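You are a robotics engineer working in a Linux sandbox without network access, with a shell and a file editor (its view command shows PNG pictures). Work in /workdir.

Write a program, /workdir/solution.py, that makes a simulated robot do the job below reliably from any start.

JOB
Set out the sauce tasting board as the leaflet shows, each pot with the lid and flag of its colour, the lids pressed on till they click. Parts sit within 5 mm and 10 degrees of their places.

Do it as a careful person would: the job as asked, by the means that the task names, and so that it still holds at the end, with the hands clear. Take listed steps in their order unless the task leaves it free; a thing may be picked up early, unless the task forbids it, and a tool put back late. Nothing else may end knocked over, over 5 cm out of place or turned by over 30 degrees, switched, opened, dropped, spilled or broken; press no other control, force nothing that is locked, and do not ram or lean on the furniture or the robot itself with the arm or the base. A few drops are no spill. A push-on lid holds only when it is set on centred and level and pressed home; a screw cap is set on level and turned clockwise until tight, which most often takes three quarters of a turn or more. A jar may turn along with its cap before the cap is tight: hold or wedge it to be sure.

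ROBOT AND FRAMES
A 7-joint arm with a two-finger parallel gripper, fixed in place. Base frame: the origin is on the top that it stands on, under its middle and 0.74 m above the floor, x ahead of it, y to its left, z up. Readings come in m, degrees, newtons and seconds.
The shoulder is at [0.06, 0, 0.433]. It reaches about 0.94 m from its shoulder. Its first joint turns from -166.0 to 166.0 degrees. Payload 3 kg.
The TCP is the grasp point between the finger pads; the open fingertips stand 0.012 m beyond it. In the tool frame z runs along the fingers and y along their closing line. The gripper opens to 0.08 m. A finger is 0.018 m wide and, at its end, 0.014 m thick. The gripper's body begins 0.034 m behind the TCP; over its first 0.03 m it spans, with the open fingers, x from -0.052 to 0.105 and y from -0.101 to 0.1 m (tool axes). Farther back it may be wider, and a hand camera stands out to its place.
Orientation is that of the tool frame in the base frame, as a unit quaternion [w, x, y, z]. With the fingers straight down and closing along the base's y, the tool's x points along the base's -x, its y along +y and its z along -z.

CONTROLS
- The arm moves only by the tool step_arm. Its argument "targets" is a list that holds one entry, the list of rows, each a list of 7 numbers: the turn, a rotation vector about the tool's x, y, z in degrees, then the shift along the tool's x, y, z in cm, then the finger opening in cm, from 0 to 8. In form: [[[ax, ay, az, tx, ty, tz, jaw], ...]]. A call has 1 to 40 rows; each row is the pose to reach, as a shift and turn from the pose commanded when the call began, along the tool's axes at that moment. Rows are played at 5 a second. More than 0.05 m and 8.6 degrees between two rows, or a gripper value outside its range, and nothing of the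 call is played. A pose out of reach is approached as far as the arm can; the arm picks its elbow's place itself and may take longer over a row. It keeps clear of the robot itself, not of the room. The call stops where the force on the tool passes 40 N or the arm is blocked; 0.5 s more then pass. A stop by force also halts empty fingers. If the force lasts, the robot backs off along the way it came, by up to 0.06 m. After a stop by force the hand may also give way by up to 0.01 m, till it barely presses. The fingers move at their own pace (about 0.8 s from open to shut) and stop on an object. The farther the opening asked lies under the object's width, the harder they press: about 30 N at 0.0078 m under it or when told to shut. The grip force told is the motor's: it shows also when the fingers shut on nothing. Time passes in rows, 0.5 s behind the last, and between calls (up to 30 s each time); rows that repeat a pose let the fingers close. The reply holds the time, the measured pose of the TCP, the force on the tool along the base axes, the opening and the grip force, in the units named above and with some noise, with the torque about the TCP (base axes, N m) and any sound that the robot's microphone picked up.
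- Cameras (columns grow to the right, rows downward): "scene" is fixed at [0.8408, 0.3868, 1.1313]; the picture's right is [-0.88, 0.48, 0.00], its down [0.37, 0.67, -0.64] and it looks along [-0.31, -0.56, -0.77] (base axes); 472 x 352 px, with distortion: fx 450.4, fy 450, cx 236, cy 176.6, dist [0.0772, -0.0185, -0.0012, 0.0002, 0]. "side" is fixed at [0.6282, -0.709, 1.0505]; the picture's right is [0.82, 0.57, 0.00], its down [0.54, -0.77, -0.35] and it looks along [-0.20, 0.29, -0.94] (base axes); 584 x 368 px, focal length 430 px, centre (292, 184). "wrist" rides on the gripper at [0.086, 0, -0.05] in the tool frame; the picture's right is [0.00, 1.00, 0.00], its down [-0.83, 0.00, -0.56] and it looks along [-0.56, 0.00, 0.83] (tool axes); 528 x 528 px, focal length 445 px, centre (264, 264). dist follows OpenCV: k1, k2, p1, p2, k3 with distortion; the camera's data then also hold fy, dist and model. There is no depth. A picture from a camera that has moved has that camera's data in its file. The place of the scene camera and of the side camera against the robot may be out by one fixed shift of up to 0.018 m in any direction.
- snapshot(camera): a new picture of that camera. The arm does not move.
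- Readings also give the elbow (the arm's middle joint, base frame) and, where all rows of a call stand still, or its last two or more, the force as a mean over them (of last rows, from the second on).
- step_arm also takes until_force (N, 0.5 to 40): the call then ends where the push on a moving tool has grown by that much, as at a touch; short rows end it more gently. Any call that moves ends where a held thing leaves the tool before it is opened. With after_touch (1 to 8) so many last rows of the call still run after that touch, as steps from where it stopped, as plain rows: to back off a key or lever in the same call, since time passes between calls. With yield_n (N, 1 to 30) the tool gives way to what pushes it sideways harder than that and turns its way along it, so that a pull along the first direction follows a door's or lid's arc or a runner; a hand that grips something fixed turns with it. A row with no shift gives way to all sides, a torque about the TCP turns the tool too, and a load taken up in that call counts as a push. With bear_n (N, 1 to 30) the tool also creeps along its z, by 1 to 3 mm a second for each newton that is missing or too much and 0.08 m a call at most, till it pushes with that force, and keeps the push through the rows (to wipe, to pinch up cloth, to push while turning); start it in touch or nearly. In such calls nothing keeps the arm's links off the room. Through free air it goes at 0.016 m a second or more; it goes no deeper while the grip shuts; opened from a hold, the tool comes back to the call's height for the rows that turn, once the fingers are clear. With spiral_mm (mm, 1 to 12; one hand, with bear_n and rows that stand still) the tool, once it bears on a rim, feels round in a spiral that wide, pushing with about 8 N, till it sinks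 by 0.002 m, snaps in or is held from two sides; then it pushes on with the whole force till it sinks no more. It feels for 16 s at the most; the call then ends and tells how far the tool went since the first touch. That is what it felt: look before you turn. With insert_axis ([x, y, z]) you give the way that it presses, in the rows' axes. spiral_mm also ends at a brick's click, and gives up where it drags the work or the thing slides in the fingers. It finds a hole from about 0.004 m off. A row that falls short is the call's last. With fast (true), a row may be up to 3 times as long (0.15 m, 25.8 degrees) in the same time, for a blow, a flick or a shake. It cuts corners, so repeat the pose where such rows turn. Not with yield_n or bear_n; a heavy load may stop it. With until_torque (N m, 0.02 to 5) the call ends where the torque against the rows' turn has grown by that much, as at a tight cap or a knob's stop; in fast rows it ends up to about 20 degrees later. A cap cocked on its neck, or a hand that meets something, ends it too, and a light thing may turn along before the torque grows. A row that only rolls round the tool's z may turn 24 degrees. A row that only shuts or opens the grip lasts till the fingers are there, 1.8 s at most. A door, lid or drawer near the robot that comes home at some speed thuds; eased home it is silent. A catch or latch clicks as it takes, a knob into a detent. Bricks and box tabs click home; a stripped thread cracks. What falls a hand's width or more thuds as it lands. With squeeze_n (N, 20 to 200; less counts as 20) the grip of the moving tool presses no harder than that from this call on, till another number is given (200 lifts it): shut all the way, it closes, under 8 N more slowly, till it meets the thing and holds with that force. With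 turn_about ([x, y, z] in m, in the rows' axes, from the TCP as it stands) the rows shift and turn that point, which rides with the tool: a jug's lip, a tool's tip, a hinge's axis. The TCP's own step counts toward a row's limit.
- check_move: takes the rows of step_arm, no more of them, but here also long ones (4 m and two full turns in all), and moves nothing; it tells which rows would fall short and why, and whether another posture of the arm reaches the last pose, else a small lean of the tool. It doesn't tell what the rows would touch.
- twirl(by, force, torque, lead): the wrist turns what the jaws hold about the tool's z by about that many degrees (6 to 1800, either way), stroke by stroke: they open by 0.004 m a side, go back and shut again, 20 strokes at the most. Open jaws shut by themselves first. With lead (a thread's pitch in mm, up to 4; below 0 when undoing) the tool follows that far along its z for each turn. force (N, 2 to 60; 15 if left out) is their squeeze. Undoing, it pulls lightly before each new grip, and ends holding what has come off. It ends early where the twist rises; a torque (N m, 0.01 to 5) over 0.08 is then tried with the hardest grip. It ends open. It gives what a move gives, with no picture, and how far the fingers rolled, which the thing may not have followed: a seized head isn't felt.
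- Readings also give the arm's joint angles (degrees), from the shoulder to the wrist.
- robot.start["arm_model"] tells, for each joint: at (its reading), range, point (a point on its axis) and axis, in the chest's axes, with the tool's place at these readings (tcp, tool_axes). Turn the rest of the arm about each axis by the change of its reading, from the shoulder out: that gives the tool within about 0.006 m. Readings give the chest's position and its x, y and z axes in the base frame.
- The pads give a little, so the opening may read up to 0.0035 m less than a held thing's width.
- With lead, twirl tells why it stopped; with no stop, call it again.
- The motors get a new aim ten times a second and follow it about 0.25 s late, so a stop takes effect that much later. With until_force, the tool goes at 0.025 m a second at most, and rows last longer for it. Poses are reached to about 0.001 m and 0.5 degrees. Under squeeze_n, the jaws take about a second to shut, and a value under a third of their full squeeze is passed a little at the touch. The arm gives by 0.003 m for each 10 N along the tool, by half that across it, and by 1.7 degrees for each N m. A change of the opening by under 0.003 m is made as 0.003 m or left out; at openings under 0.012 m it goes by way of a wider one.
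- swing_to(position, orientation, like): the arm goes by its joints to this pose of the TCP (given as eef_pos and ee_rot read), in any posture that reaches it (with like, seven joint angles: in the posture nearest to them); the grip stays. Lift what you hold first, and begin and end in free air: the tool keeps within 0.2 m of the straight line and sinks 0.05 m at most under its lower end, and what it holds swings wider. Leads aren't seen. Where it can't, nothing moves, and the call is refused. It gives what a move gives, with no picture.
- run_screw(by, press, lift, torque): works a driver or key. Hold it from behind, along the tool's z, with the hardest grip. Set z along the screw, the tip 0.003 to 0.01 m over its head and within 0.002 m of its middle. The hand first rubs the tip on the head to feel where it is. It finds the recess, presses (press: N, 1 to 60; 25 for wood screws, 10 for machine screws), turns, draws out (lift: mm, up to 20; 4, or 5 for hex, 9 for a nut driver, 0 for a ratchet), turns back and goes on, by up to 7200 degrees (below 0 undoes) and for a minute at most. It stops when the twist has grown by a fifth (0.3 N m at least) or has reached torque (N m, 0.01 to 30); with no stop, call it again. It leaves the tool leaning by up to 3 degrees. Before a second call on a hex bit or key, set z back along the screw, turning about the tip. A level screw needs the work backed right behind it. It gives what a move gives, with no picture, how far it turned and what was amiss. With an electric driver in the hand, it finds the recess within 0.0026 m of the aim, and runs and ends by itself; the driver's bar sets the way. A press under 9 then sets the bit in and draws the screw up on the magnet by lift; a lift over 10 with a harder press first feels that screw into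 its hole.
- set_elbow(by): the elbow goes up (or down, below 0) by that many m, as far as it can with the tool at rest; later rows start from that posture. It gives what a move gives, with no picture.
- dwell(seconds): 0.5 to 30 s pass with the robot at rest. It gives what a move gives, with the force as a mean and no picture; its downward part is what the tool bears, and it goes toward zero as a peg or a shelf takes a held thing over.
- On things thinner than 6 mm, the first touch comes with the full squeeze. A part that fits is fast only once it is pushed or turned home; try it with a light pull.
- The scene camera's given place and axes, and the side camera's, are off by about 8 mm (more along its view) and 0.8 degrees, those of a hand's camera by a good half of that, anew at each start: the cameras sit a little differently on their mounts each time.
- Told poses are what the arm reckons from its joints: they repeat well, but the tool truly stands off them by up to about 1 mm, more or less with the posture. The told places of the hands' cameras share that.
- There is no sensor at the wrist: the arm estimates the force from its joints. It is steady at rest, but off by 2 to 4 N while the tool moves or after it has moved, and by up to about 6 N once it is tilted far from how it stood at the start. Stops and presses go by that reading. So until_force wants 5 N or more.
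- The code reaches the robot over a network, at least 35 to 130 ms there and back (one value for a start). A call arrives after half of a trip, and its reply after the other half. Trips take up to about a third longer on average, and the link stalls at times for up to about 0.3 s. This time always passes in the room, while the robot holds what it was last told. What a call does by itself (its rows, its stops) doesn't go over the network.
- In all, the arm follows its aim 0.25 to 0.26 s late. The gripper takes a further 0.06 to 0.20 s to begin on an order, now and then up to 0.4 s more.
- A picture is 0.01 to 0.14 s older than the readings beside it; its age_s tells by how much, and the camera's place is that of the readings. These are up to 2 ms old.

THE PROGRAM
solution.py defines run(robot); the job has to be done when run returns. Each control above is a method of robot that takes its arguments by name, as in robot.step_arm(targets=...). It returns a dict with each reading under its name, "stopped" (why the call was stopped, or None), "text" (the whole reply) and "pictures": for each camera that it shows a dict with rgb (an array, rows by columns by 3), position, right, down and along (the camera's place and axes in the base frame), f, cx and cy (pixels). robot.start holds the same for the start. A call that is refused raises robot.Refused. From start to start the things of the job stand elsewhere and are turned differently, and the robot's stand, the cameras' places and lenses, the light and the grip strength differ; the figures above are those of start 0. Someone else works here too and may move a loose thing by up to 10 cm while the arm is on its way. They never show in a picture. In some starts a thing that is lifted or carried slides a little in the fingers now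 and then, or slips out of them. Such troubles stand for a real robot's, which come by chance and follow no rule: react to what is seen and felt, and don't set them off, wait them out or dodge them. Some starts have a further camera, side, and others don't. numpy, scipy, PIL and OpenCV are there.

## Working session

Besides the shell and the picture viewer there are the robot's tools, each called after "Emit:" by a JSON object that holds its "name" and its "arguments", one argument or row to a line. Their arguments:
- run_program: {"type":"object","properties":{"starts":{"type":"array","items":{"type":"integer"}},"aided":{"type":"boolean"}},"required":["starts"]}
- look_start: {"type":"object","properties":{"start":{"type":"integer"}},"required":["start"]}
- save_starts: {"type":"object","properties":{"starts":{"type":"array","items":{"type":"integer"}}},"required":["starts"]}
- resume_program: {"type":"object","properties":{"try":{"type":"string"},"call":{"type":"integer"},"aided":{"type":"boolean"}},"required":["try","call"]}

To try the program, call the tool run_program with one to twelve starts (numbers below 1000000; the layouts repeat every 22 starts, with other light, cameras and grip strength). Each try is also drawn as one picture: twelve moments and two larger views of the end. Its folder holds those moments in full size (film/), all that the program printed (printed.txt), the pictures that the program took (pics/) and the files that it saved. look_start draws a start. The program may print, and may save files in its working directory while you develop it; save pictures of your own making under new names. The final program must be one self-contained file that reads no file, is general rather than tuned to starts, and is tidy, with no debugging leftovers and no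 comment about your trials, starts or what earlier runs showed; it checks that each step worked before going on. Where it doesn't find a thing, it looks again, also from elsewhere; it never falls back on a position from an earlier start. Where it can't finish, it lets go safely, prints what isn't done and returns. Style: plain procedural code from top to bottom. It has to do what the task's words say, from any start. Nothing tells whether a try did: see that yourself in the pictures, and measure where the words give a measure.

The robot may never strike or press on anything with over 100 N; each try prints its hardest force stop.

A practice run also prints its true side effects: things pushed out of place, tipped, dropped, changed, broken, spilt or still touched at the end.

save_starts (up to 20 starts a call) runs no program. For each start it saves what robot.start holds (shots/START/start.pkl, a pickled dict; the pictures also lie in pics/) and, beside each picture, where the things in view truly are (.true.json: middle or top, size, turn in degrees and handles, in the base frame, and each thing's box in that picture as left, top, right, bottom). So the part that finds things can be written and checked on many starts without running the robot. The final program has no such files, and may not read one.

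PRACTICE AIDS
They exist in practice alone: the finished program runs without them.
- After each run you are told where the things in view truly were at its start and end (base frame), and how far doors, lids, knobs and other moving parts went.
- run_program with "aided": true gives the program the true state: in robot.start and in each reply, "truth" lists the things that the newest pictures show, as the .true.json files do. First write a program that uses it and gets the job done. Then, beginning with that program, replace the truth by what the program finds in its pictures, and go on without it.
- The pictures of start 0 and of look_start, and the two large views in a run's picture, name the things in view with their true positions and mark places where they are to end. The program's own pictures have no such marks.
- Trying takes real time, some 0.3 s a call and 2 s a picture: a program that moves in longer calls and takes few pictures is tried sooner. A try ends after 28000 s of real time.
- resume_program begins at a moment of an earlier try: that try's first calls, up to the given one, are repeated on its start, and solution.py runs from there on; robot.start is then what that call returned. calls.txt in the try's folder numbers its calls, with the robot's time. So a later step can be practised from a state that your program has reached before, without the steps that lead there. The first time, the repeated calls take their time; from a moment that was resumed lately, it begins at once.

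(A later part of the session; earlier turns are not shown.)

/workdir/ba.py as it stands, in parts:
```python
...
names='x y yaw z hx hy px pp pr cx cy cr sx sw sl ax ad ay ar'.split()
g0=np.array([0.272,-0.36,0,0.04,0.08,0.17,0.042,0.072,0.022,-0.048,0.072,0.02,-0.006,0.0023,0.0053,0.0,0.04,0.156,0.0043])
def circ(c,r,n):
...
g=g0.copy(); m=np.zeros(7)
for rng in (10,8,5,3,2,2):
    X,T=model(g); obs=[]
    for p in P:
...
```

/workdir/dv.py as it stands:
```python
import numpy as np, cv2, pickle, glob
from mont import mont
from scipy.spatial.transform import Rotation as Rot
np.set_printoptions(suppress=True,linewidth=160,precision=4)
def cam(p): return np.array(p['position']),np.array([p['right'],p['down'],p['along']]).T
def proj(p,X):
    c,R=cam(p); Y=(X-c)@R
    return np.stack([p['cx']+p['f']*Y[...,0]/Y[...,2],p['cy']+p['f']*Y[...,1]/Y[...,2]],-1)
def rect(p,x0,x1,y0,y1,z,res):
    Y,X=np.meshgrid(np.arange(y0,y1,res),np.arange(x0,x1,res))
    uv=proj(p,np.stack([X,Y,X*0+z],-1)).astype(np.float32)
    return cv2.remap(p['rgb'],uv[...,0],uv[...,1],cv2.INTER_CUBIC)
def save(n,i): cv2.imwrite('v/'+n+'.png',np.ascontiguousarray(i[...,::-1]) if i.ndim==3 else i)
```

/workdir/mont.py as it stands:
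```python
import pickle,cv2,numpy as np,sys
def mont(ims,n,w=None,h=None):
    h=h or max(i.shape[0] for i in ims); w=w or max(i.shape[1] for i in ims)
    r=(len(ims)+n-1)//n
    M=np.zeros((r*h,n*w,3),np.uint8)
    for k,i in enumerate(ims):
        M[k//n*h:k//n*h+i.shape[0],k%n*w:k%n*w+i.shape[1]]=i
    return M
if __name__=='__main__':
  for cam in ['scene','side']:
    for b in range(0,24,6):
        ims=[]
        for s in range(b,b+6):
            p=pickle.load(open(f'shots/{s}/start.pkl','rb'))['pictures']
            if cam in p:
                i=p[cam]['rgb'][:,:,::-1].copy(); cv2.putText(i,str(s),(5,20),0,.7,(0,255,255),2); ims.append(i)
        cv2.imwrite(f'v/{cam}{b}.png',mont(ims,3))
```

View /workdir/v/a.png

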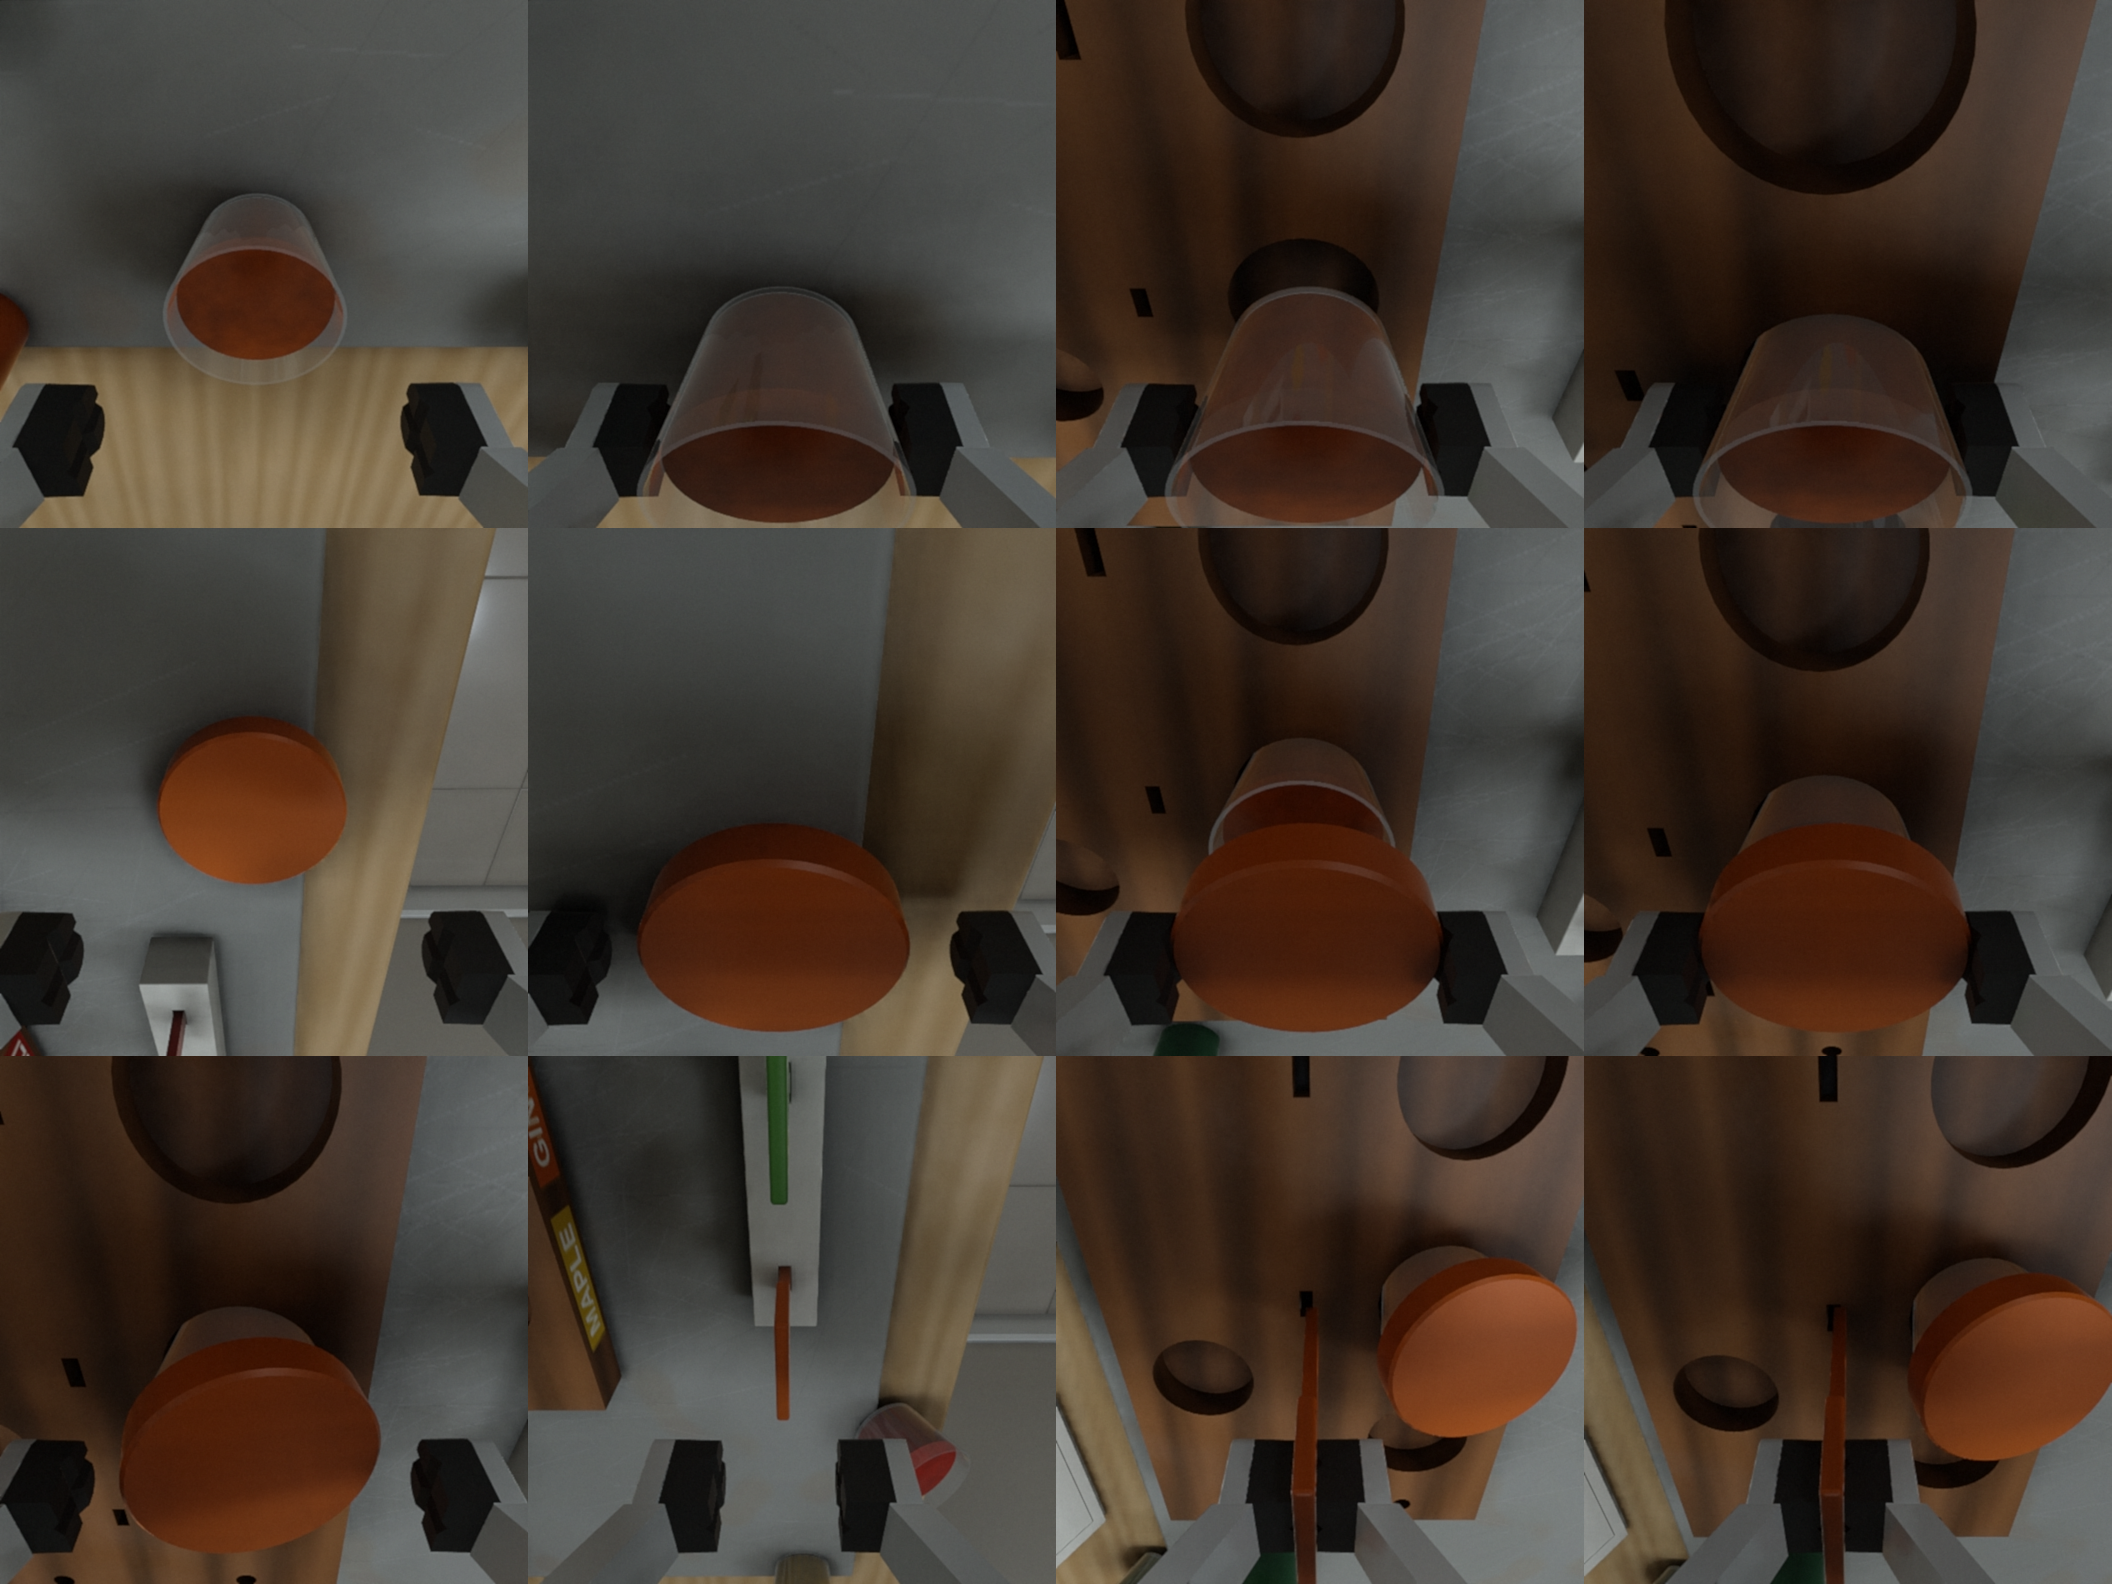

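```bash
cd /workdir
sed -e "s#^L=pickle.*#from exlib import pose\nL=[r for f in sys.argv[3:] for r in pickle.load(open(f,'rb')) if 'wrist' in r['pictures']]#" -e "s#^P=\[r.*#P=[r['pictures']['wrist'] for r in L][:16]\nN=np.array([[0,1,0],[-.8264,0,-.5631],[-.5631,0,.8264]]).T\nfor r,p in zip(L,P):\n    e,A=pose(r['last'])\n    if sys.argv[2]=='b': A=cam(p)[1]@N.T\n    if sys.argv[2]!='a': p['position']=e+A@[.086,0,-.05]; p['right'],p['down'],p['along']=(A@N).T#" -e 's/0.272,-0.36,0,0.04,/0.277,-0.36,0,0.034,/; s/0.02,-0.006,0.0023/0.02,-0.008,0.0025/; s/for rng in (10,8,5,3,2,2)/for rng in (10,8,5,3,2,1.5,1.5)/; s/    X,T=model(g); obs=\[\]/    g[13]=.0025; X,T=model(g); obs=[]/' ba.py > ba2.py; for m in a b c; do python3 ba2.py 1e5 $m runs/005_start2/log.pkl | tail -n +7; done
python3 -c "
from dv import *
from mont import mont
ims=[]
for s in (0,6,7,15,20,18,8,11):
    p=pickle.load(open(f'shots/{s}/start.pkl','rb'))['pictures']['side']
    y0=-0.9 if s not in (18,8,11) else -0.5
    i=rect(p,-0.25,0.6,y0,y0+1.3,0.0 if s!=7 and s!=15 else 0.1,0.002).copy()
    for x in np.arange(-0.2,0.6,0.1): cv2.line(i,(0,int((x+.25)/.002)),(650,int((x+.25)/.002)),(0,255,255) if abs(x)<1e-6 else (0,90,255),1)
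    for y in np.arange(y0,y0+1.3,0.1): cv2.line(i,(int((y-y0)/.002),0),(int((y-y0)/.002),425),(0,255,255) if abs(y)<1e-6 else (0,90,255),1)
    ims.append(i)
save('a',mont(ims,3))"
```

```text
1.5 0.23997815573227688 [ 3.2162  5.4911 -2.3362] [ 0.0889 -0.1     0.0982] -2.980365623858063e-08
{'x': 275.04, 'y': -358.39, 'yaw': 1.02, 'z': 35.32, 'hx': 80.04, 'hy': 170.07, 'px': 41.98, 'pp': 72.01, 'pr': 22.17, 'cx': -47.98, 'cy': 71.91, 'cr': 19.88, 'sx': -5.99, 'sw': 1.99, 'sl': 5.08, 'ax': 0.02, 'ad': 40.04, 'ay': 156.07, 'ar': 4.14}
157 [ 0.02  0.03 -0.25] 0.1
158 [ 0.   -0.05 -0.2 ] 0.09
158 [ 0.04 -0.06 -0.21] 0.09
158 [ 0.01 -0.06 -0.17] 0.1
180 [0.08 0.26 0.24] 0.14
89 [ 0.09 -0.22  0.31] 0.16
271 [0.09 0.08 0.37] 0.12
105 [-0.25  0.05  0.49] 0.12
311 [ 0.08 -0.   -0.11] 0.21
221 [0.08 0.42 0.22] 0.14
1.5 0.24027716001814767 [ 2.9176  5.6332 -3.073 ] [ 0.0862 -0.112   0.1346] -1.7104924531791738e-08
{'x': 275.47, 'y': -359.79, 'yaw': 0.47, 'z': 36.32, 'hx': 80.07, 'hy': 170.07, 'px': 42.01, 'pp': 72.02, 'pr': 22.17, 'cx': -47.99, 'cy': 71.95, 'cr': 19.89, 'sx': -6.0, 'sw': 1.95, 'sl': 5.12, 'ax': 0.03, 'ad': 40.07, 'ay': 156.1, 'ar': 4.14}
157 [-0.07  0.01 -0.19] 0.12
158 [ 0.04  0.02 -0.23] 0.06
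158 [ 0.04  0.03 -0.23] 0.07
158 [ 0.01  0.02 -0.13] 0.04
180 [-0.08  0.11  0.  ] 0.13
89 [-0.16 -0.29 -0.13] 0.11
270 [ 0.08 -0.02  0.34] 0.1
103 [-0.31 -0.04  0.56] 0.12
311 [-0.02 -0.07 -0.04] 0.21
220 [0.29 0.27 0.11] 0.16
1.5 0.24040218238690464 [ 3.8231  5.9044 -3.5806] [ 0.1079 -0.3004  0.1755] -1.6953721837123775e-08
{'x': 275.34, 'y': -360.32, 'yaw': 0.01, 'z': 36.9, 'hx': 80.03, 'hy': 170.12, 'px': 42.0, 'pp': 72.01, 'pr': 22.15, 'cx': -47.99, 'cy': 71.95, 'cr': 19.88, 'sx': -5.98, 'sw': 2.04, 'sl': 5.15, 'ax': -0.02, 'ad': 40.11, 'ay': 156.1, 'ar': 4.16}
157 [-0.11 -0.08 -0.06] 0.12
158 [ 0.08 -0.08 -0.07] 0.12
158 [ 0.04 -0.08 -0.02] 0.1
158 [ 0.04 -0.07 -0.02] 0.11
180 [-0.16  0.05 -0.47] 0.15
89 [-0.3  -0.26 -0.26] 0.14
272 [ 0.09  0.17 -0.09] 0.13
102 [ 0.19 -0.08  1.32] 0.14
311 [-0.13 -0.23  0.16] 0.23
221 [-0.15  0.37  0.3 ] 0.15
```

View /workdir/v/a.png

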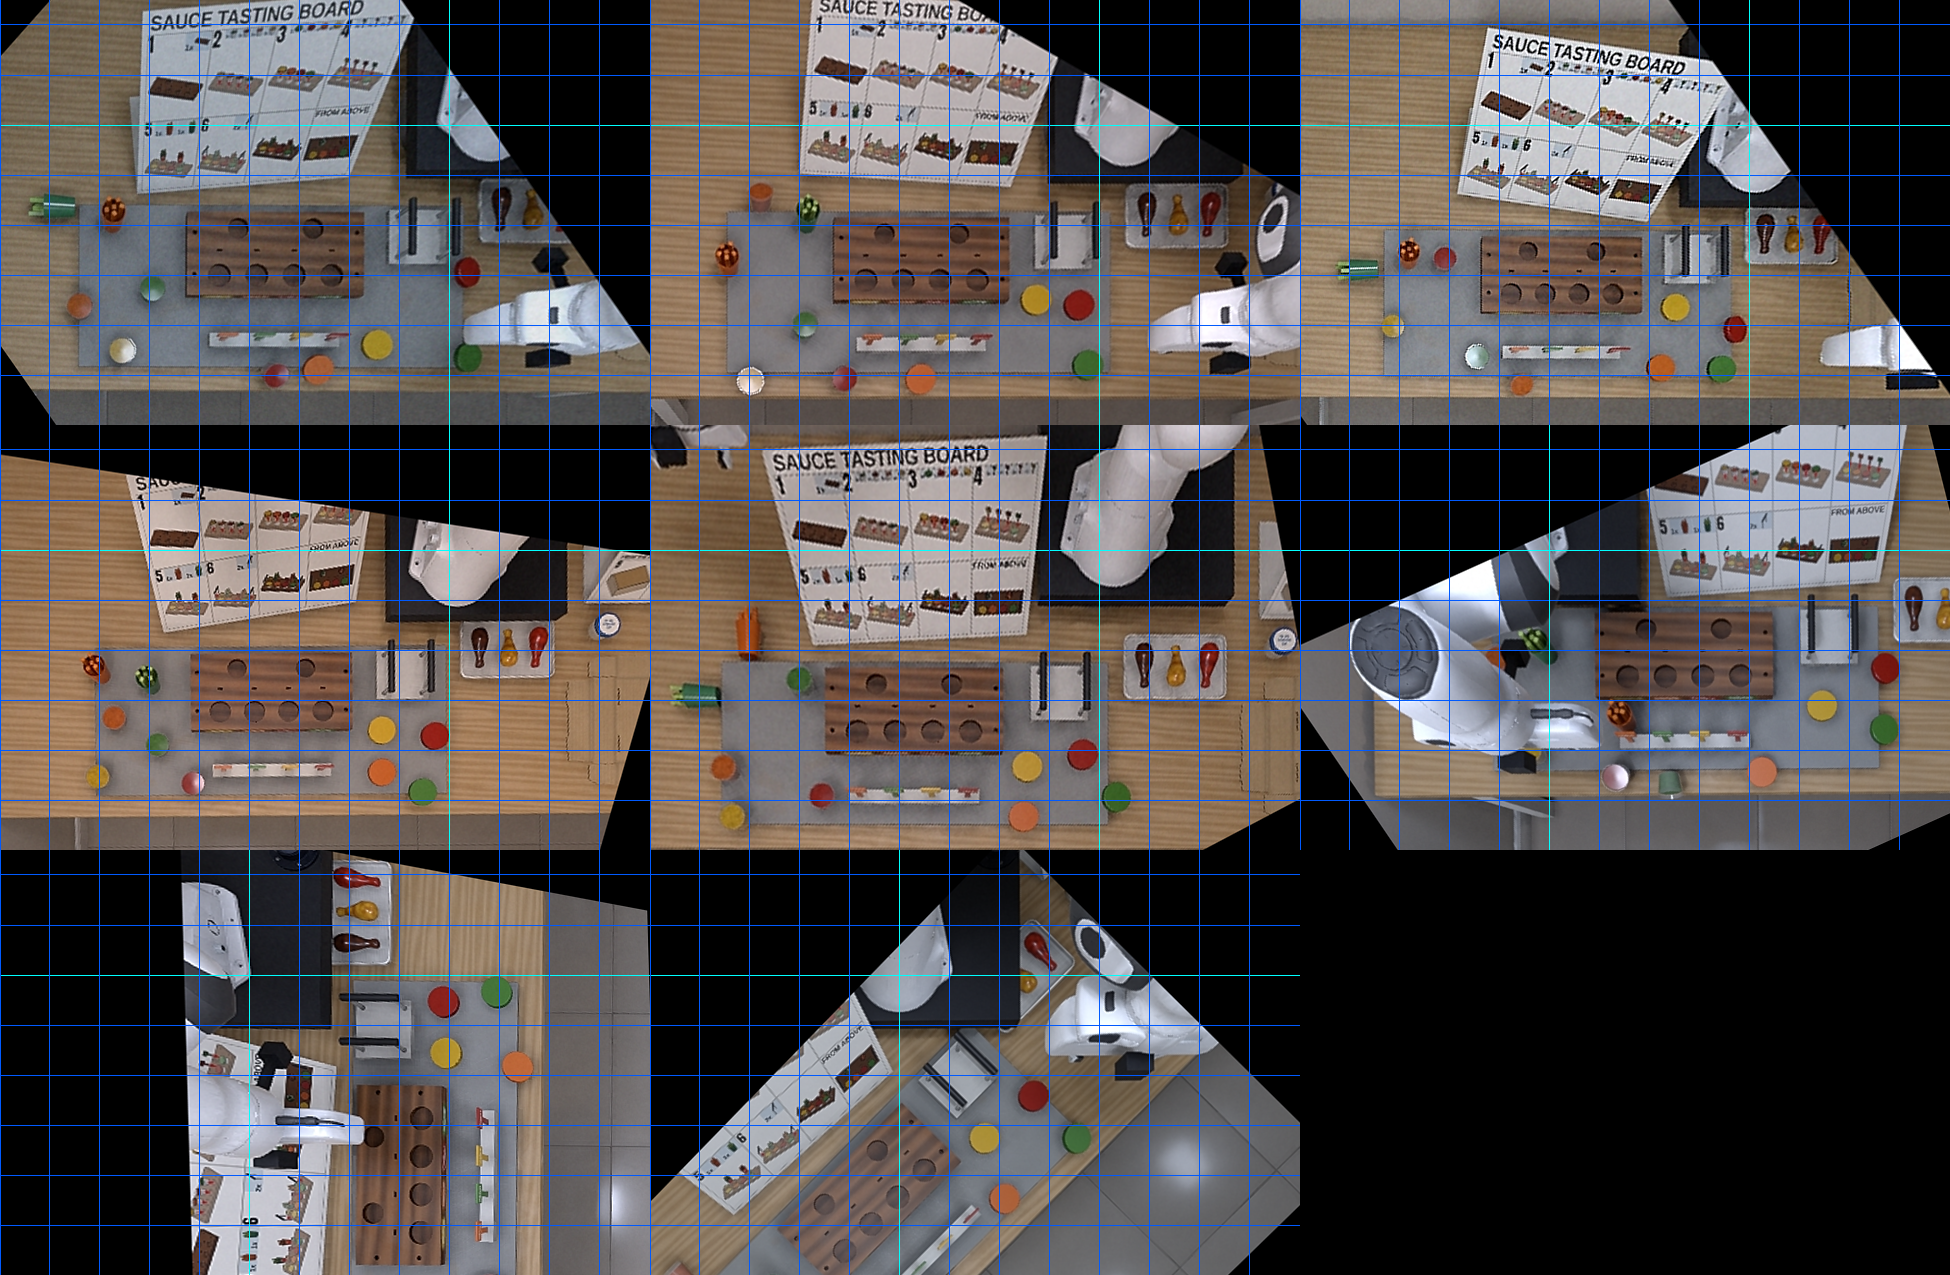

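```bash
cd /workdir
mkdir -p src; cat > src/a_base.py <<'E'
"""Sets out the sauce tasting board in the leaflet's order: pots, lids, flags, cups, handles.

Lengths are in metres, angles in degrees, poses are 4x4 matrices in the base frame.
The board's frame lies on the table under its middle, x towards its labelled front, y along it.
A part's frame lies in the middle of its foot, z towards its top.
"""
from types import SimpleNamespace

import cv2
import numpy as np
from numpy.linalg import inv, norm
from scipy import ndimage
from scipy.optimize import least_squares
from scipy.spatial.transform import Rotation

MAT_TOP, WELL_FLOOR, BOARD_TOP = 0.010, 0.022, 0.034
MAT = (-0.101, 0.219, -0.38, 0.38)
COLUMN = {"yellow": -0.108, "orange": -0.036, "red": 0.036, "green": 0.108}
CUP_COLUMN = {"green": -0.072, "orange": 0.072}
HANDLE_COLUMN = (-0.156, 0.156)
POT_ROW, FLAG_ROW, CUP_ROW = 0.042, -0.006, -0.048
UP = np.array([0.0, 0.0, 1.0])

S = SimpleNamespace()


# ---------------------------------------------------------------- geometry

def shift(x=0.0, y=0.0, z=0.0):
    pose = np.eye(4)
    pose[:3, 3] = x, y, z
    return pose


def turn(x=0.0, y=0.0, z=0.0):
    pose = np.eye(4)
    pose[:3, :3] = cv2.Rodrigues(np.radians([float(x), float(y), float(z)]))[0]
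    return pose


def nudge(six):
    """A small motion given as three millimetres and three degrees."""
    return shift(*np.asarray(six[:3]) / 1000) @ turn(*six[3:6])


def apply(pose, points):
    return np.asarray(points) @ pose[:3, :3].T + pose[:3, 3]


def rotvec(pose):
    return Rotation.from_matrix(pose[..., :3, :3]).as_rotvec(degrees=True)


def unit(vectors):
    return vectors / (norm(vectors, axis=-1, keepdims=True) + 1e-12)


def angle_between(a, b):
    return np.degrees(np.arccos(np.clip(unit(a) @ unit(b), -1, 1)))


def blend(a, b, share):
    step = inv(a) @ b
    return a @ shift(*step[:3, 3] * share) @ turn(*rotvec(step) * share)


def ring(radius, z=0.0, count=36):
    a = np.arange(count) * 2 * np.pi / count
    return np.c_[radius * np.cos(a), radius * np.sin(a), np.full(count, z)]


def grid(x0, x1, y0, y1, z0, z1, step=9.0):
    """Points that fill a box; by default only its corners."""
    axes = [np.linspace(a, b, int(np.ceil((b - a) / step)) + 1) for a, b in ((x0, x1), (y0, y1), (z0, z1))]
    return np.stack(np.meshgrid(*axes, indexing="ij"), -1).reshape(-1, 3)


DOWN = turn(y=180)
LENS = shift(0.086, 0, -0.05) @ turn(y=-34.25) @ turn(z=90)


# ---------------------------------------------------------------- arm model

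def forward(joints):
    """Tool poses, joint places and joint axes for rows of joint angles."""
    model, chest = S.robot.start["arm_model"], np.array(S.robot.start["chest position"])
    poses = np.tile(np.eye(4), (len(joints), 1, 1))
    places, axes = [], []
    for j in range(7):
        axis, place = unit(np.array(model["axis"][j])), chest + model["point"][j]
        places.append(poses[:, :3, :3] @ place + poses[:, :3, 3])
        axes.append(poses[:, :3, :3] @ axis)
        cross = np.cross(np.eye(3), axis)
        a = np.radians(joints[:, j] - model["at"][j])[:, None, None]
        step = np.tile(np.eye(4), (len(joints), 1, 1))
        step[:, :3, :3] += np.sin(a) * cross + (1 - np.cos(a)) * (cross @ cross)
        step[:, :3, 3] = place - step[:, :3, :3] @ place
        poses = poses @ step
    home = shift(*chest + model["tcp"])
    home[:3, :3] = Rotation.from_matrix(np.array(model["tool_axes"]).T).as_matrix()
    return poses @ home, np.stack(places, 1), np.stack(axes, 1)


def postures(goals):
    """Elbow-up joint angles for tool poses, and the strain of each (inf: out of reach)."""
    goals = np.array(goals)
    low, high = np.array(S.robot.start["arm_model"]["range"]).T
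    easy_low, easy_high = low + [25, 30, 100, 36, 40, 20, 22], high - [25, 8, 100, 7, 40, 20, 22]
    habit = np.array([0, 0, 0.01, 0, 0.002, 0, 0])
    bearing = np.degrees(np.arctan2(goals[:, 1, 3], goals[:, 0, 3] - 0.06))
    heading = np.degrees(np.arctan2(-goals[:, 1, 0] - goals[:, 0, 1], goals[:, 1, 1] - goals[:, 0, 0]))
    joints = np.tile([0.0, 25, 0, 120, 0, 35, 0], (len(goals), 1))
    joints[:, 0], joints[:, 6] = bearing, (bearing - heading + 225) % 360 - 225
    for weight in np.r_[np.geomspace(5, 1000, 22), [1000] * 6]:
        poses, places, axes = forward(joints)
        miss = np.c_[goals[:, :3, 3] - poses[:, :3, 3],
                     0.2 * np.radians(rotvec(goals[:, :3, :3] @ poses[:, :3, :3].transpose(0, 2, 1)))]
        slope = np.radians(weight) * np.concatenate([np.cross(axes, poses[:, None, :3, 3] - places), 0.2 * axes], 2)
        beyond = joints - np.clip(joints, easy_low, easy_high)
        stiff = np.where(beyond > 0, 1 / (high - easy_high), np.where(beyond < 0, 1 / 18, 0))
        normal = slope @ slope.transpose(0, 2, 1) + (stiff ** 2 + habit ** 2 + 2e-4)[:, :, None] * np.eye(7)
        pull = (slope @ miss[:, :, None])[:, :, 0] * weight - stiff ** 2 * beyond - habit ** 2 * joints
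        step = np.linalg.solve(normal, pull[:, :, None])[:, :, 0]
        joints = joints + step / np.maximum(1, np.abs(step).max(1, keepdims=True) / 25)
    strain = ((stiff * beyond) ** 2 + (habit * joints) ** 2).sum(1)
    good = (norm(miss, axis=1) < 0.001) & (joints > low + 1).all(1) & (joints < high - 1).all(1)
    return joints, np.where(good, strain, np.inf)


E
cat > t_ik.py <<'E'
exec(open('src/a_base.py').read())
import pickle,time
np.set_printoptions(suppress=True,linewidth=160,precision=1)
S.robot=SimpleNamespace(start=pickle.load(open('shots/0/start.pkl','rb')))
for p,psi,lean in [([.45,-.2,.35],0,0),([.3,-.42,.25],-165,0),([.238,-.04,.074],0,0),([.238,-.04,.074],0,20),([.238,-.04,.074],0,30),([.238,-.04,.11],0,30),([.26,-.04,.11],0,20),([.238,-.04,.2],0,30),([.238,-.12,.11],0,20),([.178,.218,.084],0,0),([.178,.218,.14],0,0),([.178,.218,.14],0,20),([.22,.182,.12],90,0),([.22,.182,.12],90,20),([.226,.134,.11],0,0),([.226,.134,.11],0,20),([.815,.34,.021],0,-15),([.815,.34,.021],0,-25),([.815,.34,.021],0,-35),([.74,.52,.04],35,-25),([.49,-.73,.04],-60,0),([.49,-.73,.04],-60,-15),([.51,-.73,.04],-60,-20),([.18,-.79,.021],90,-45),([.18,-.79,.021],90,0),([.18,-.79,.021],-90,-10),([.52,-.68,.024],180,-45),([.52,-.68,.024],0,0),([.52,-.68,.024],0,-20),([.52,-.68,.024],0,-35)]:
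    q,s=postures([shift(*p)@turn(z=psi)@DOWN@turn(y=lean)]); print(p,psi,lean,q[0],round(s[0],2))
G=[shift(*np.random.uniform([.2,-.7,.02],[.5,0,.3]))@turn(z=np.random.uniform(-180,180))@DOWN@turn(y=np.random.uniform(-40,40)) for k in range(500)]
t=time.time(); q,s=postures(G); print(time.time()-t,np.isfinite(s).mean())
E
python3 t_ik.py
```

```text
[0.45, -0.2, 0.35] 0 0 [-27.1 -12.2   0.  145.4  -0.   46.9 -27.1] 0.0
[0.3, -0.42, 0.25] -165 0 [-42.3   7.3 -17.6 140.6   4.1  32.5 101.8] 0.08
[0.238, -0.04, 0.074] 0 0 [-41.4  42.1  30.2 177.8  31.5 -40.2 -43.1] inf
[0.238, -0.04, 0.074] 0 20 [-34.8  25.1   6.3 167.3 -65.9  13.3  38.6] 0.02
[0.238, -0.04, 0.074] 0 30 [-13.3  23.6  -0.5 167.1 -20.1  19.7   7. ] 0.0
[0.238, -0.04, 0.11] 0 30 [-47.4  16.1  27.7 169.1 -34.4  30.4  16.2] 0.17
[0.26, -0.04, 0.11] 0 20 [-70.5  20.4  42.4 168.9 -59.   26.8  32.1] 0.27
[0.238, -0.04, 0.2] 0 30 [  7.4 -14.3 -19.5 174.5 -13.   49.5   0.8] inf
[0.238, -0.12, 0.11] 0 20 [-64.8  14.9  22.7 168.7 -57.   22.8  15.3] 0.12
[0.178, 0.218, 0.084] 0 0 [ 36.5  31.7  33.1 170.   45.1 -23.9  23. ] 0.67
[0.178, 0.218, 0.14] 0 0 [ 98.2  10.2 -15.3 169.9  83.    2.7   0.2] 0.22
[0.178, 0.218, 0.14] 0 20 [ 72.7   5.8 -10.4 169.3  53.1  23.6  10.1] 0.13
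[0.22, 0.182, 0.12] 90 0 [  13.5   24.6   49.2  169.9   71.1  -19.4 -100.1] 0.56
[0.22, 0.182, 0.12] 90 20 [ 41.7  11.3   4.9 167.5 -43.2  21.5  -0.3] 0.02
[0.226, 0.134, 0.11] 0 0 [ -3.6  33.   52.1 174.9  59.  -30.1 -11.7] inf
[0.226, 0.134, 0.11] 0 20 [ 68.3  14.7 -21.6 168.8  60.4  22.9 -14.2] 0.13
[0.815, 0.34, 0.021] 0 -15 [ 29.7  91.5 -14.7  31.8   9.3  43.6  27. ] inf
[0.815, 0.34, 0.021] 0 -25 [ 27.9  89.6  -6.6  39.1 -10.8  29.7  37.5] 0.03
[0.815, 0.34, 0.021] 0 -35 [ 26.2  86.5  -5.   47.4 -35.8  17.7  58.9] 0.01
[0.74, 0.52, 0.04] 35 -25 [44.  84.  -8.2 46.5 13.9 24.4 -4. ] inf
[0.49, -0.73, 0.04] -60 0 [-59.8  91.7   1.9  22.4  -2.   65.5   0.6] inf
[0.49, -0.73, 0.04] -60 -15 [-59.5  86.9  -0.1  36.7  -0.1  41.4   0.6] inf
[0.51, -0.73, 0.04] -60 -20 [-58.2 103.7  -0.6   7.7  -0.1  48.5   2.1] inf
[0.18, -0.79, 0.021] 90 -45 [ -78.3   82.2   10.    35.5   -6.7   99.  -177.9] inf
[0.18, -0.79, 0.021] 90 0 [ -81.7   79.7    0.7   48.3   -0.8   51.7 -171.1] inf
[0.18, -0.79, 0.021] -90 -10 [-81.1  84.9  -0.1  42.6  -2.1  42.6  10.3] 0.0
[0.52, -0.68, 0.024] 180 -45 [-44.6  94.9 -61.6  12.1  28.4  94.3 136.3] inf
[0.52, -0.68, 0.024] 0 0 [-57.3  81.9   4.2  43.2  -4.8  54.8 -55. ] inf
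[0.52, -0.68, 0.024] 0 -20 [-64.1  93.6  14.6  27.7   3.2  50.2 -66.3] inf
[0.52, -0.68, 0.024] 0 -35 [-68.7  92.3  19.6  35.1  18.2  41.5 -82.1] inf
0.07963228225708008 0.85
```

```bash
cd /workdir; python3 - <<'E'
s=open('src/a_base.py').read()
s=s.replace("np.r_[np.geomspace(5, 1000, 22), [1000] * 6]","np.r_[np.geomspace(10, 1500, 26), [1500] * 8]")
s=s.replace("""        normal = slope @ slope.transpose(0, 2, 1) + (stiff ** 2 + habit ** 2 + 2e-4)[:, :, None] * np.eye(7)
""","""        damping = 2e-4 + 2e-4 * weight ** 2 * norm(miss, axis=1, keepdims=True)
        normal = slope @ slope.transpose(0, 2, 1) + (stiff ** 2 + habit ** 2 + damping)[:, :, None] * np.eye(7)
""")
open('src/a_base.py','w').write(s)
s=open('t_ik.py').read()
s=s.replace("([.45,-.2,.35],0,0),","([.51,-.73,.04],122,42),([.505,-.725,.04],122,42),([.49,-.73,.04],122,30),([.49,-.73,.04],122,35),([.45,-.72,.04],-60,-20),")
open('t_ik.py','w').write(s)
E
python3 t_ik.py
```

```text
[0.51, -0.73, 0.04] 122 42 [ -58.5   96.3    0.5   33.3   -0.     8.4 -180.8] 0.67
[0.505, -0.725, 0.04] 122 42 [ -58.7   91.1    0.6   43.2    0.4    3.7 -181.3] 0.0
[0.49, -0.73, 0.04] 122 30 [ -60.    89.9    1.    38.8    0.2   21.3 -182.4] 0.03
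[0.49, -0.73, 0.04] 122 35 [ -59.7   88.5    0.7   44.1    1.9   12.4 -183.7] 0.0
[0.45, -0.72, 0.04] -60 -20 [-61.7  81.    0.1  51.1   0.9  27.9  -2.4] 0.0
[0.3, -0.42, 0.25] -165 0 [-49.5   7.1 -10.6 140.6   2.4  32.5 103. ] 0.09
[0.238, -0.04, 0.074] 0 0 [-12.6  35.9   0.  179.9   0.  -35.8 -12.6] inf
[0.238, -0.04, 0.074] 0 20 [ -2.9  23.7  -7.9 173.2  -8.8   3.   -1.8] inf
[0.238, -0.04, 0.074] 0 30 [ -7.6  23.6  -3.6 167.4 -12.9  19.    2. ] 0.01
[0.238, -0.04, 0.11] 0 30 [ -9.8  13.2  -1.5 170.6 -12.1  26.2   0.9] 0.26
[0.26, -0.04, 0.11] 0 20 [ -8.8  12.2  -3.6 173.3 -14.   14.6   1.7] inf
[0.238, -0.04, 0.2] 0 30 [ -8.8 -13.6  -0.6 174.7  -6.4  48.8  -3.9] inf
[0.238, -0.12, 0.11] 0 20 [-22.9  12.9 -12.1 171.4 -35.   15.2   0.3] 0.42
[0.178, 0.218, 0.084] 0 0 [ 61.6  26.2   0.  173.7   0.  -20.   61.6] inf
[0.178, 0.218, 0.14] 0 0 [ 61.6   6.6  -0.  179.4   0.   -6.   61.6] inf
[0.178, 0.218, 0.14] 0 20 [ 53.9   5.6   7.5 169.7  49.9  22.1  12.2] 0.16
[0.22, 0.182, 0.12] 90 0 [ 48.7  14.   -0.  178.4  -0.  -12.4 -41.3] inf
[0.22, 0.182, 0.12] 90 20 [ 57.2  11.2  -8.5 168.3 -36.4  19.5  -5. ] 0.05
[0.226, 0.134, 0.11] 0 0 [ 38.9  18.7   0.  181.3   0.  -20.   38.9] inf
[0.226, 0.134, 0.11] 0 20 [ 24.   13.1  15.7 171.6  39.1  14.6   0.3] 0.46
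[0.815, 0.34, 0.021] 0 -15 [26.9 93.9 -5.8 27.5 -1.7 43.7 29. ] inf
[0.815, 0.34, 0.021] 0 -25 [ 30.   89.8 -11.   39.3  -4.   29.5  35.1] 0.03
[0.815, 0.34, 0.021] 0 -35 [ 33.2  87.2 -16.8  49.5 -13.1  14.8  48.5] 0.03
[0.74, 0.52, 0.04] 35 -25 [37.9 94.8 -1.3 27.3 -0.2 31.9  3.5] inf
[0.49, -0.73, 0.04] -60 0 [-59.5  90.3   0.   27.6  -0.   53.7   0.5] inf
[0.49, -0.73, 0.04] -60 -15 [-59.4  92.6  -0.1  27.4  -0.1  42.3   0.6] inf
[0.51, -0.73, 0.04] -60 -20 [-58.1  93.7  -0.6  27.3  -0.2  36.7   2.2] inf
[0.18, -0.79, 0.021] 90 -45 [ -83.7   87.9    3.1   28.8    2.7   82.  -172.5] inf
[0.18, -0.79, 0.021] 90 0 [ -81.4   91.4    0.    28.    -0.    57.8 -171.4] inf
[0.18, -0.79, 0.021] -90 -10 [-81.   84.9  -0.4  42.6  -1.7  42.6  10.2] 0.0
[0.52, -0.68, 0.024] 180 -45 [-42.1  91.9 -23.8  28.4  -8.7  72.  133.9] inf
[0.52, -0.68, 0.024] 0 0 [-55.9  91.3   0.   27.8  -0.   55.3 -55.9] inf
[0.52, -0.68, 0.024] 0 -20 [-62.9  93.7  14.4  27.7   4.9  48.1 -67.8] inf
[0.52, -0.68, 0.024] 0 -35 [-68.8  96.7  28.6  28.2   7.5  44.  -79.9] inf
0.09117555618286133 0.788
```

```bash
cd /workdir; cat > src/b_motion.py <<'E'
# ---------------------------------------------------------------- moving

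def take_reading(reply):
    w, x, y, z = reply["ee_rot"]
    S.reply = reply
    S.tool = shift(*reply["eef_pos"])
    S.tool[:3, :3] = Rotation.from_quat([x, y, z, w]).as_matrix()
    S.clicked = S.clicked or "click" in reply["text"]


def rows_for(poses):
    steps = [inv(S.aim) @ pose for pose in poses]
    return [[[*map(float, rotvec(step)), *map(float, step[:3, 3] * 100), float(S.jaw * 100)] for step in steps]]


def play(poses, **options):
    """Runs the tool through the poses, one a row. False if it was stopped or fell short."""
    while poses:
        count = 1
        while count < min(40, len(poses)) and norm(rotvec(inv(S.aim) @ poses[count])) < 165:
            count += 1
        take_reading(S.robot.step_arm(targets=rows_for(poses[:count]), **options))
        if S.reply["stopped"] or "out of reach" in S.reply["text"]:
            S.aim = S.tool
            return False
        S.aim, poses = poses[count - 1], poses[count:]
    return True


def in_rows(corners, pace):
    """Cuts a path into rows of at most pace metres and 8 degrees, eased at both ends."""
    sizes = [max(norm(b[:3, 3] - a[:3, 3]) / pace, norm(rotvec(inv(a) @ b)) / 8, 1e-6)
             for a, b in zip(corners, corners[1:])]
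    marks = np.r_[0, np.cumsum(sizes)]
    speeds = np.r_[0.5, np.ones(int(marks[-1])), 0.5]
    rows = []
    for along in np.cumsum(speeds) / speeds.sum() * marks[-1]:
        k = min(np.searchsorted(marks, along) - 1, len(sizes) - 1)
        rows.append(blend(corners[k], corners[k + 1], (along - marks[k]) / sizes[k]))
    return rows


def move(goal, pace=0.03, **options):
    return play(in_rows([S.aim, goal], pace) + [goal], **options)


E
cat > src/c_see.py <<'E'
# ---------------------------------------------------------------- pictures

def make_view(picture, tool, width):
    """A picture of the hand camera with the pose of the tool that took it."""
    tool = tool.copy()
    axes = np.array([picture["right"], picture["down"], picture["along"]]).T
    tool[:3, :3] = Rotation.from_matrix(axes @ LENS[:3, :3].T).as_matrix()
    rgb = picture["rgb"].astype(np.float32)
    return SimpleNamespace(rgb=rgb, tone=np.log(cv2.GaussianBlur(rgb, (0, 0), 0.7) + 30), tool=tool, width=width,
                           f=picture["f"], centre=np.array([picture["cx"], picture["cy"]]) - 0.5)


def project(view, points):
    local = apply(inv(view.tool @ S.lens), points)
    return view.centre + view.f * local[..., :2] / np.maximum(local[..., 2:], 1e-3)


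def sample(image, pixels):
    flat = np.clip(pixels.reshape(-1, 2), -9, 9000).astype(np.float32)
    count = len(flat)
    sheet = np.resize(flat, (count // 1024 + 1, 1024, 2))
    values = cv2.remap(image, sheet, None, cv2.INTER_LINEAR, borderMode=cv2.BORDER_REPLICATE)
    return values.reshape(-1, *image.shape[2:])[:count].reshape(pixels.shape[:-1] + image.shape[2:])


E
cat > ex2.py <<'E'
import pickle,time
LOG=[]
def snap(tag):
    r=S.robot.snapshot(camera='wrist'); p=r['pictures']['wrist']
    LOG.append(dict(tag=tag,pic=p,tool=S.tool,width=S.reply['width'],truth=r.get('truth')))
    return r
def raised(p,h):
    d=unit(UP-p[:3,2]); return shift(*d*max(0,h-p[2,3])/d[2])@p
def travel(goal,h=0.24):
    S.aim=S.tool
    a,b=raised(S.aim,h),raised(goal,h)
    q,s=postures([a,b])
    t=np.linspace(0,1,12)[1:-1]
    mid=forward(q[0]+t[:,None]*(q[1]-q[0]))[0]; mid[:,2,3]=a[2,3]+t*(b[2,3]-a[2,3])
    path=[a,*mid,b,goal]
    txt=S.robot.check_move(targets=rows_for(path))['text']
    if 'fall short' in txt or abs(S.reply['joint angles'][2])>45:
        move(a)
        x,y,z,w=Rotation.from_matrix(b[:3,:3]).as_quat()
        try: take_reading(S.robot.swing_to(position=b[:3,3].tolist(),orientation=[w,x,y,z],like=q[1].tolist())); S.aim=S.tool
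        except S.robot.Refused as e: print('refused',e,file=F)
        move(goal); print('swing',txt,file=F)
    else: play(in_rows([S.aim]+path,0.045)+[goal])
    print(np.round(S.reply['joint angles']),postures([goal])[0].round(),((S.tool-goal)[:3,3]*1000).round(1),S.reply['t'],file=F)
def viewpose(target,az,obl,dist):
    C=[];K=[]
    for da in range(-180,180,15):
        for do in (0,-10,10,-20,20):
            R=turn(z=az+da)@DOWN@turn(y=34.25-obl-do); c=R@LENS
            C.append(shift(*target-dist*c[:3,2]-c[:3,3])@R); K.append((da/60)**2+(do/20)**2)
    return C[np.argmin(postures(C)[1]*3+K)]
def run(robot):
    global F
    F=open('out.txt','w'); t0=time.time()
    S.robot=robot; S.clicked=False; S.jaw=0.08; take_reading(robot.start); S.aim=S.tool
    T={t['name']:np.array(t['centre']) for t in robot.start['truth']}
    d=T['red flag']-T['orange flag']; yaw=np.degrees(np.arctan2(d[1],d[0]))-90
    B=shift(*(T['red flag']+T['orange flag'])[:2]/2)@turn(z=yaw)@shift(-0.164)
    move(shift(z=0.4-S.tool[2,3])@S.tool)
    c=apply(B,[0.1,-0.1,0]); travel(viewpose(c,np.degrees(np.arctan2(c[1],c[0])),8,0.62)); snap('find')
    for u,v,az,obl,dist in [(0.02,-0.3,-90,25,.45),(0.02,0,-90,25,.42),(0.06,0.28,-90,20,.45),(0.08,0.28,0,8,.45),(0.04,0,0,8,.45),(0.02,-0.3,0,8,.47),(0.02,-0.3,90,20,.45),(0.02,0,90,25,.42),(0.06,0.28,90,25,.45)]:
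        travel(viewpose(apply(B,[u,v,0.02]),yaw+az,obl,dist)); snap('survey')
    things=sorted(robot.start['truth'],key=lambda t:-t['tilt'])
    rng=np.random.default_rng(int(abs(robot.start['eef_pos'][0])*1e4))
    pick=things[:2]+[things[k] for k in rng.choice(np.arange(2,len(things)),2,replace=False)]
    for t in pick:
        c=np.array(t['centre']); b=np.degrees(np.arctan2(c[1],c[0]))
        for az in (50,-50):
            travel(viewpose(c,b+az,25,0.22),0.2); snap(t['name'])
    pickle.dump(dict(start=robot.start,log=LOG),open('log.pkl','wb')); print(round(time.time()-t0)); F.close()
E
cat src/a_base.py src/b_motion.py src/c_see.py ex2.py > solution.py
```

```text
(no output)
```

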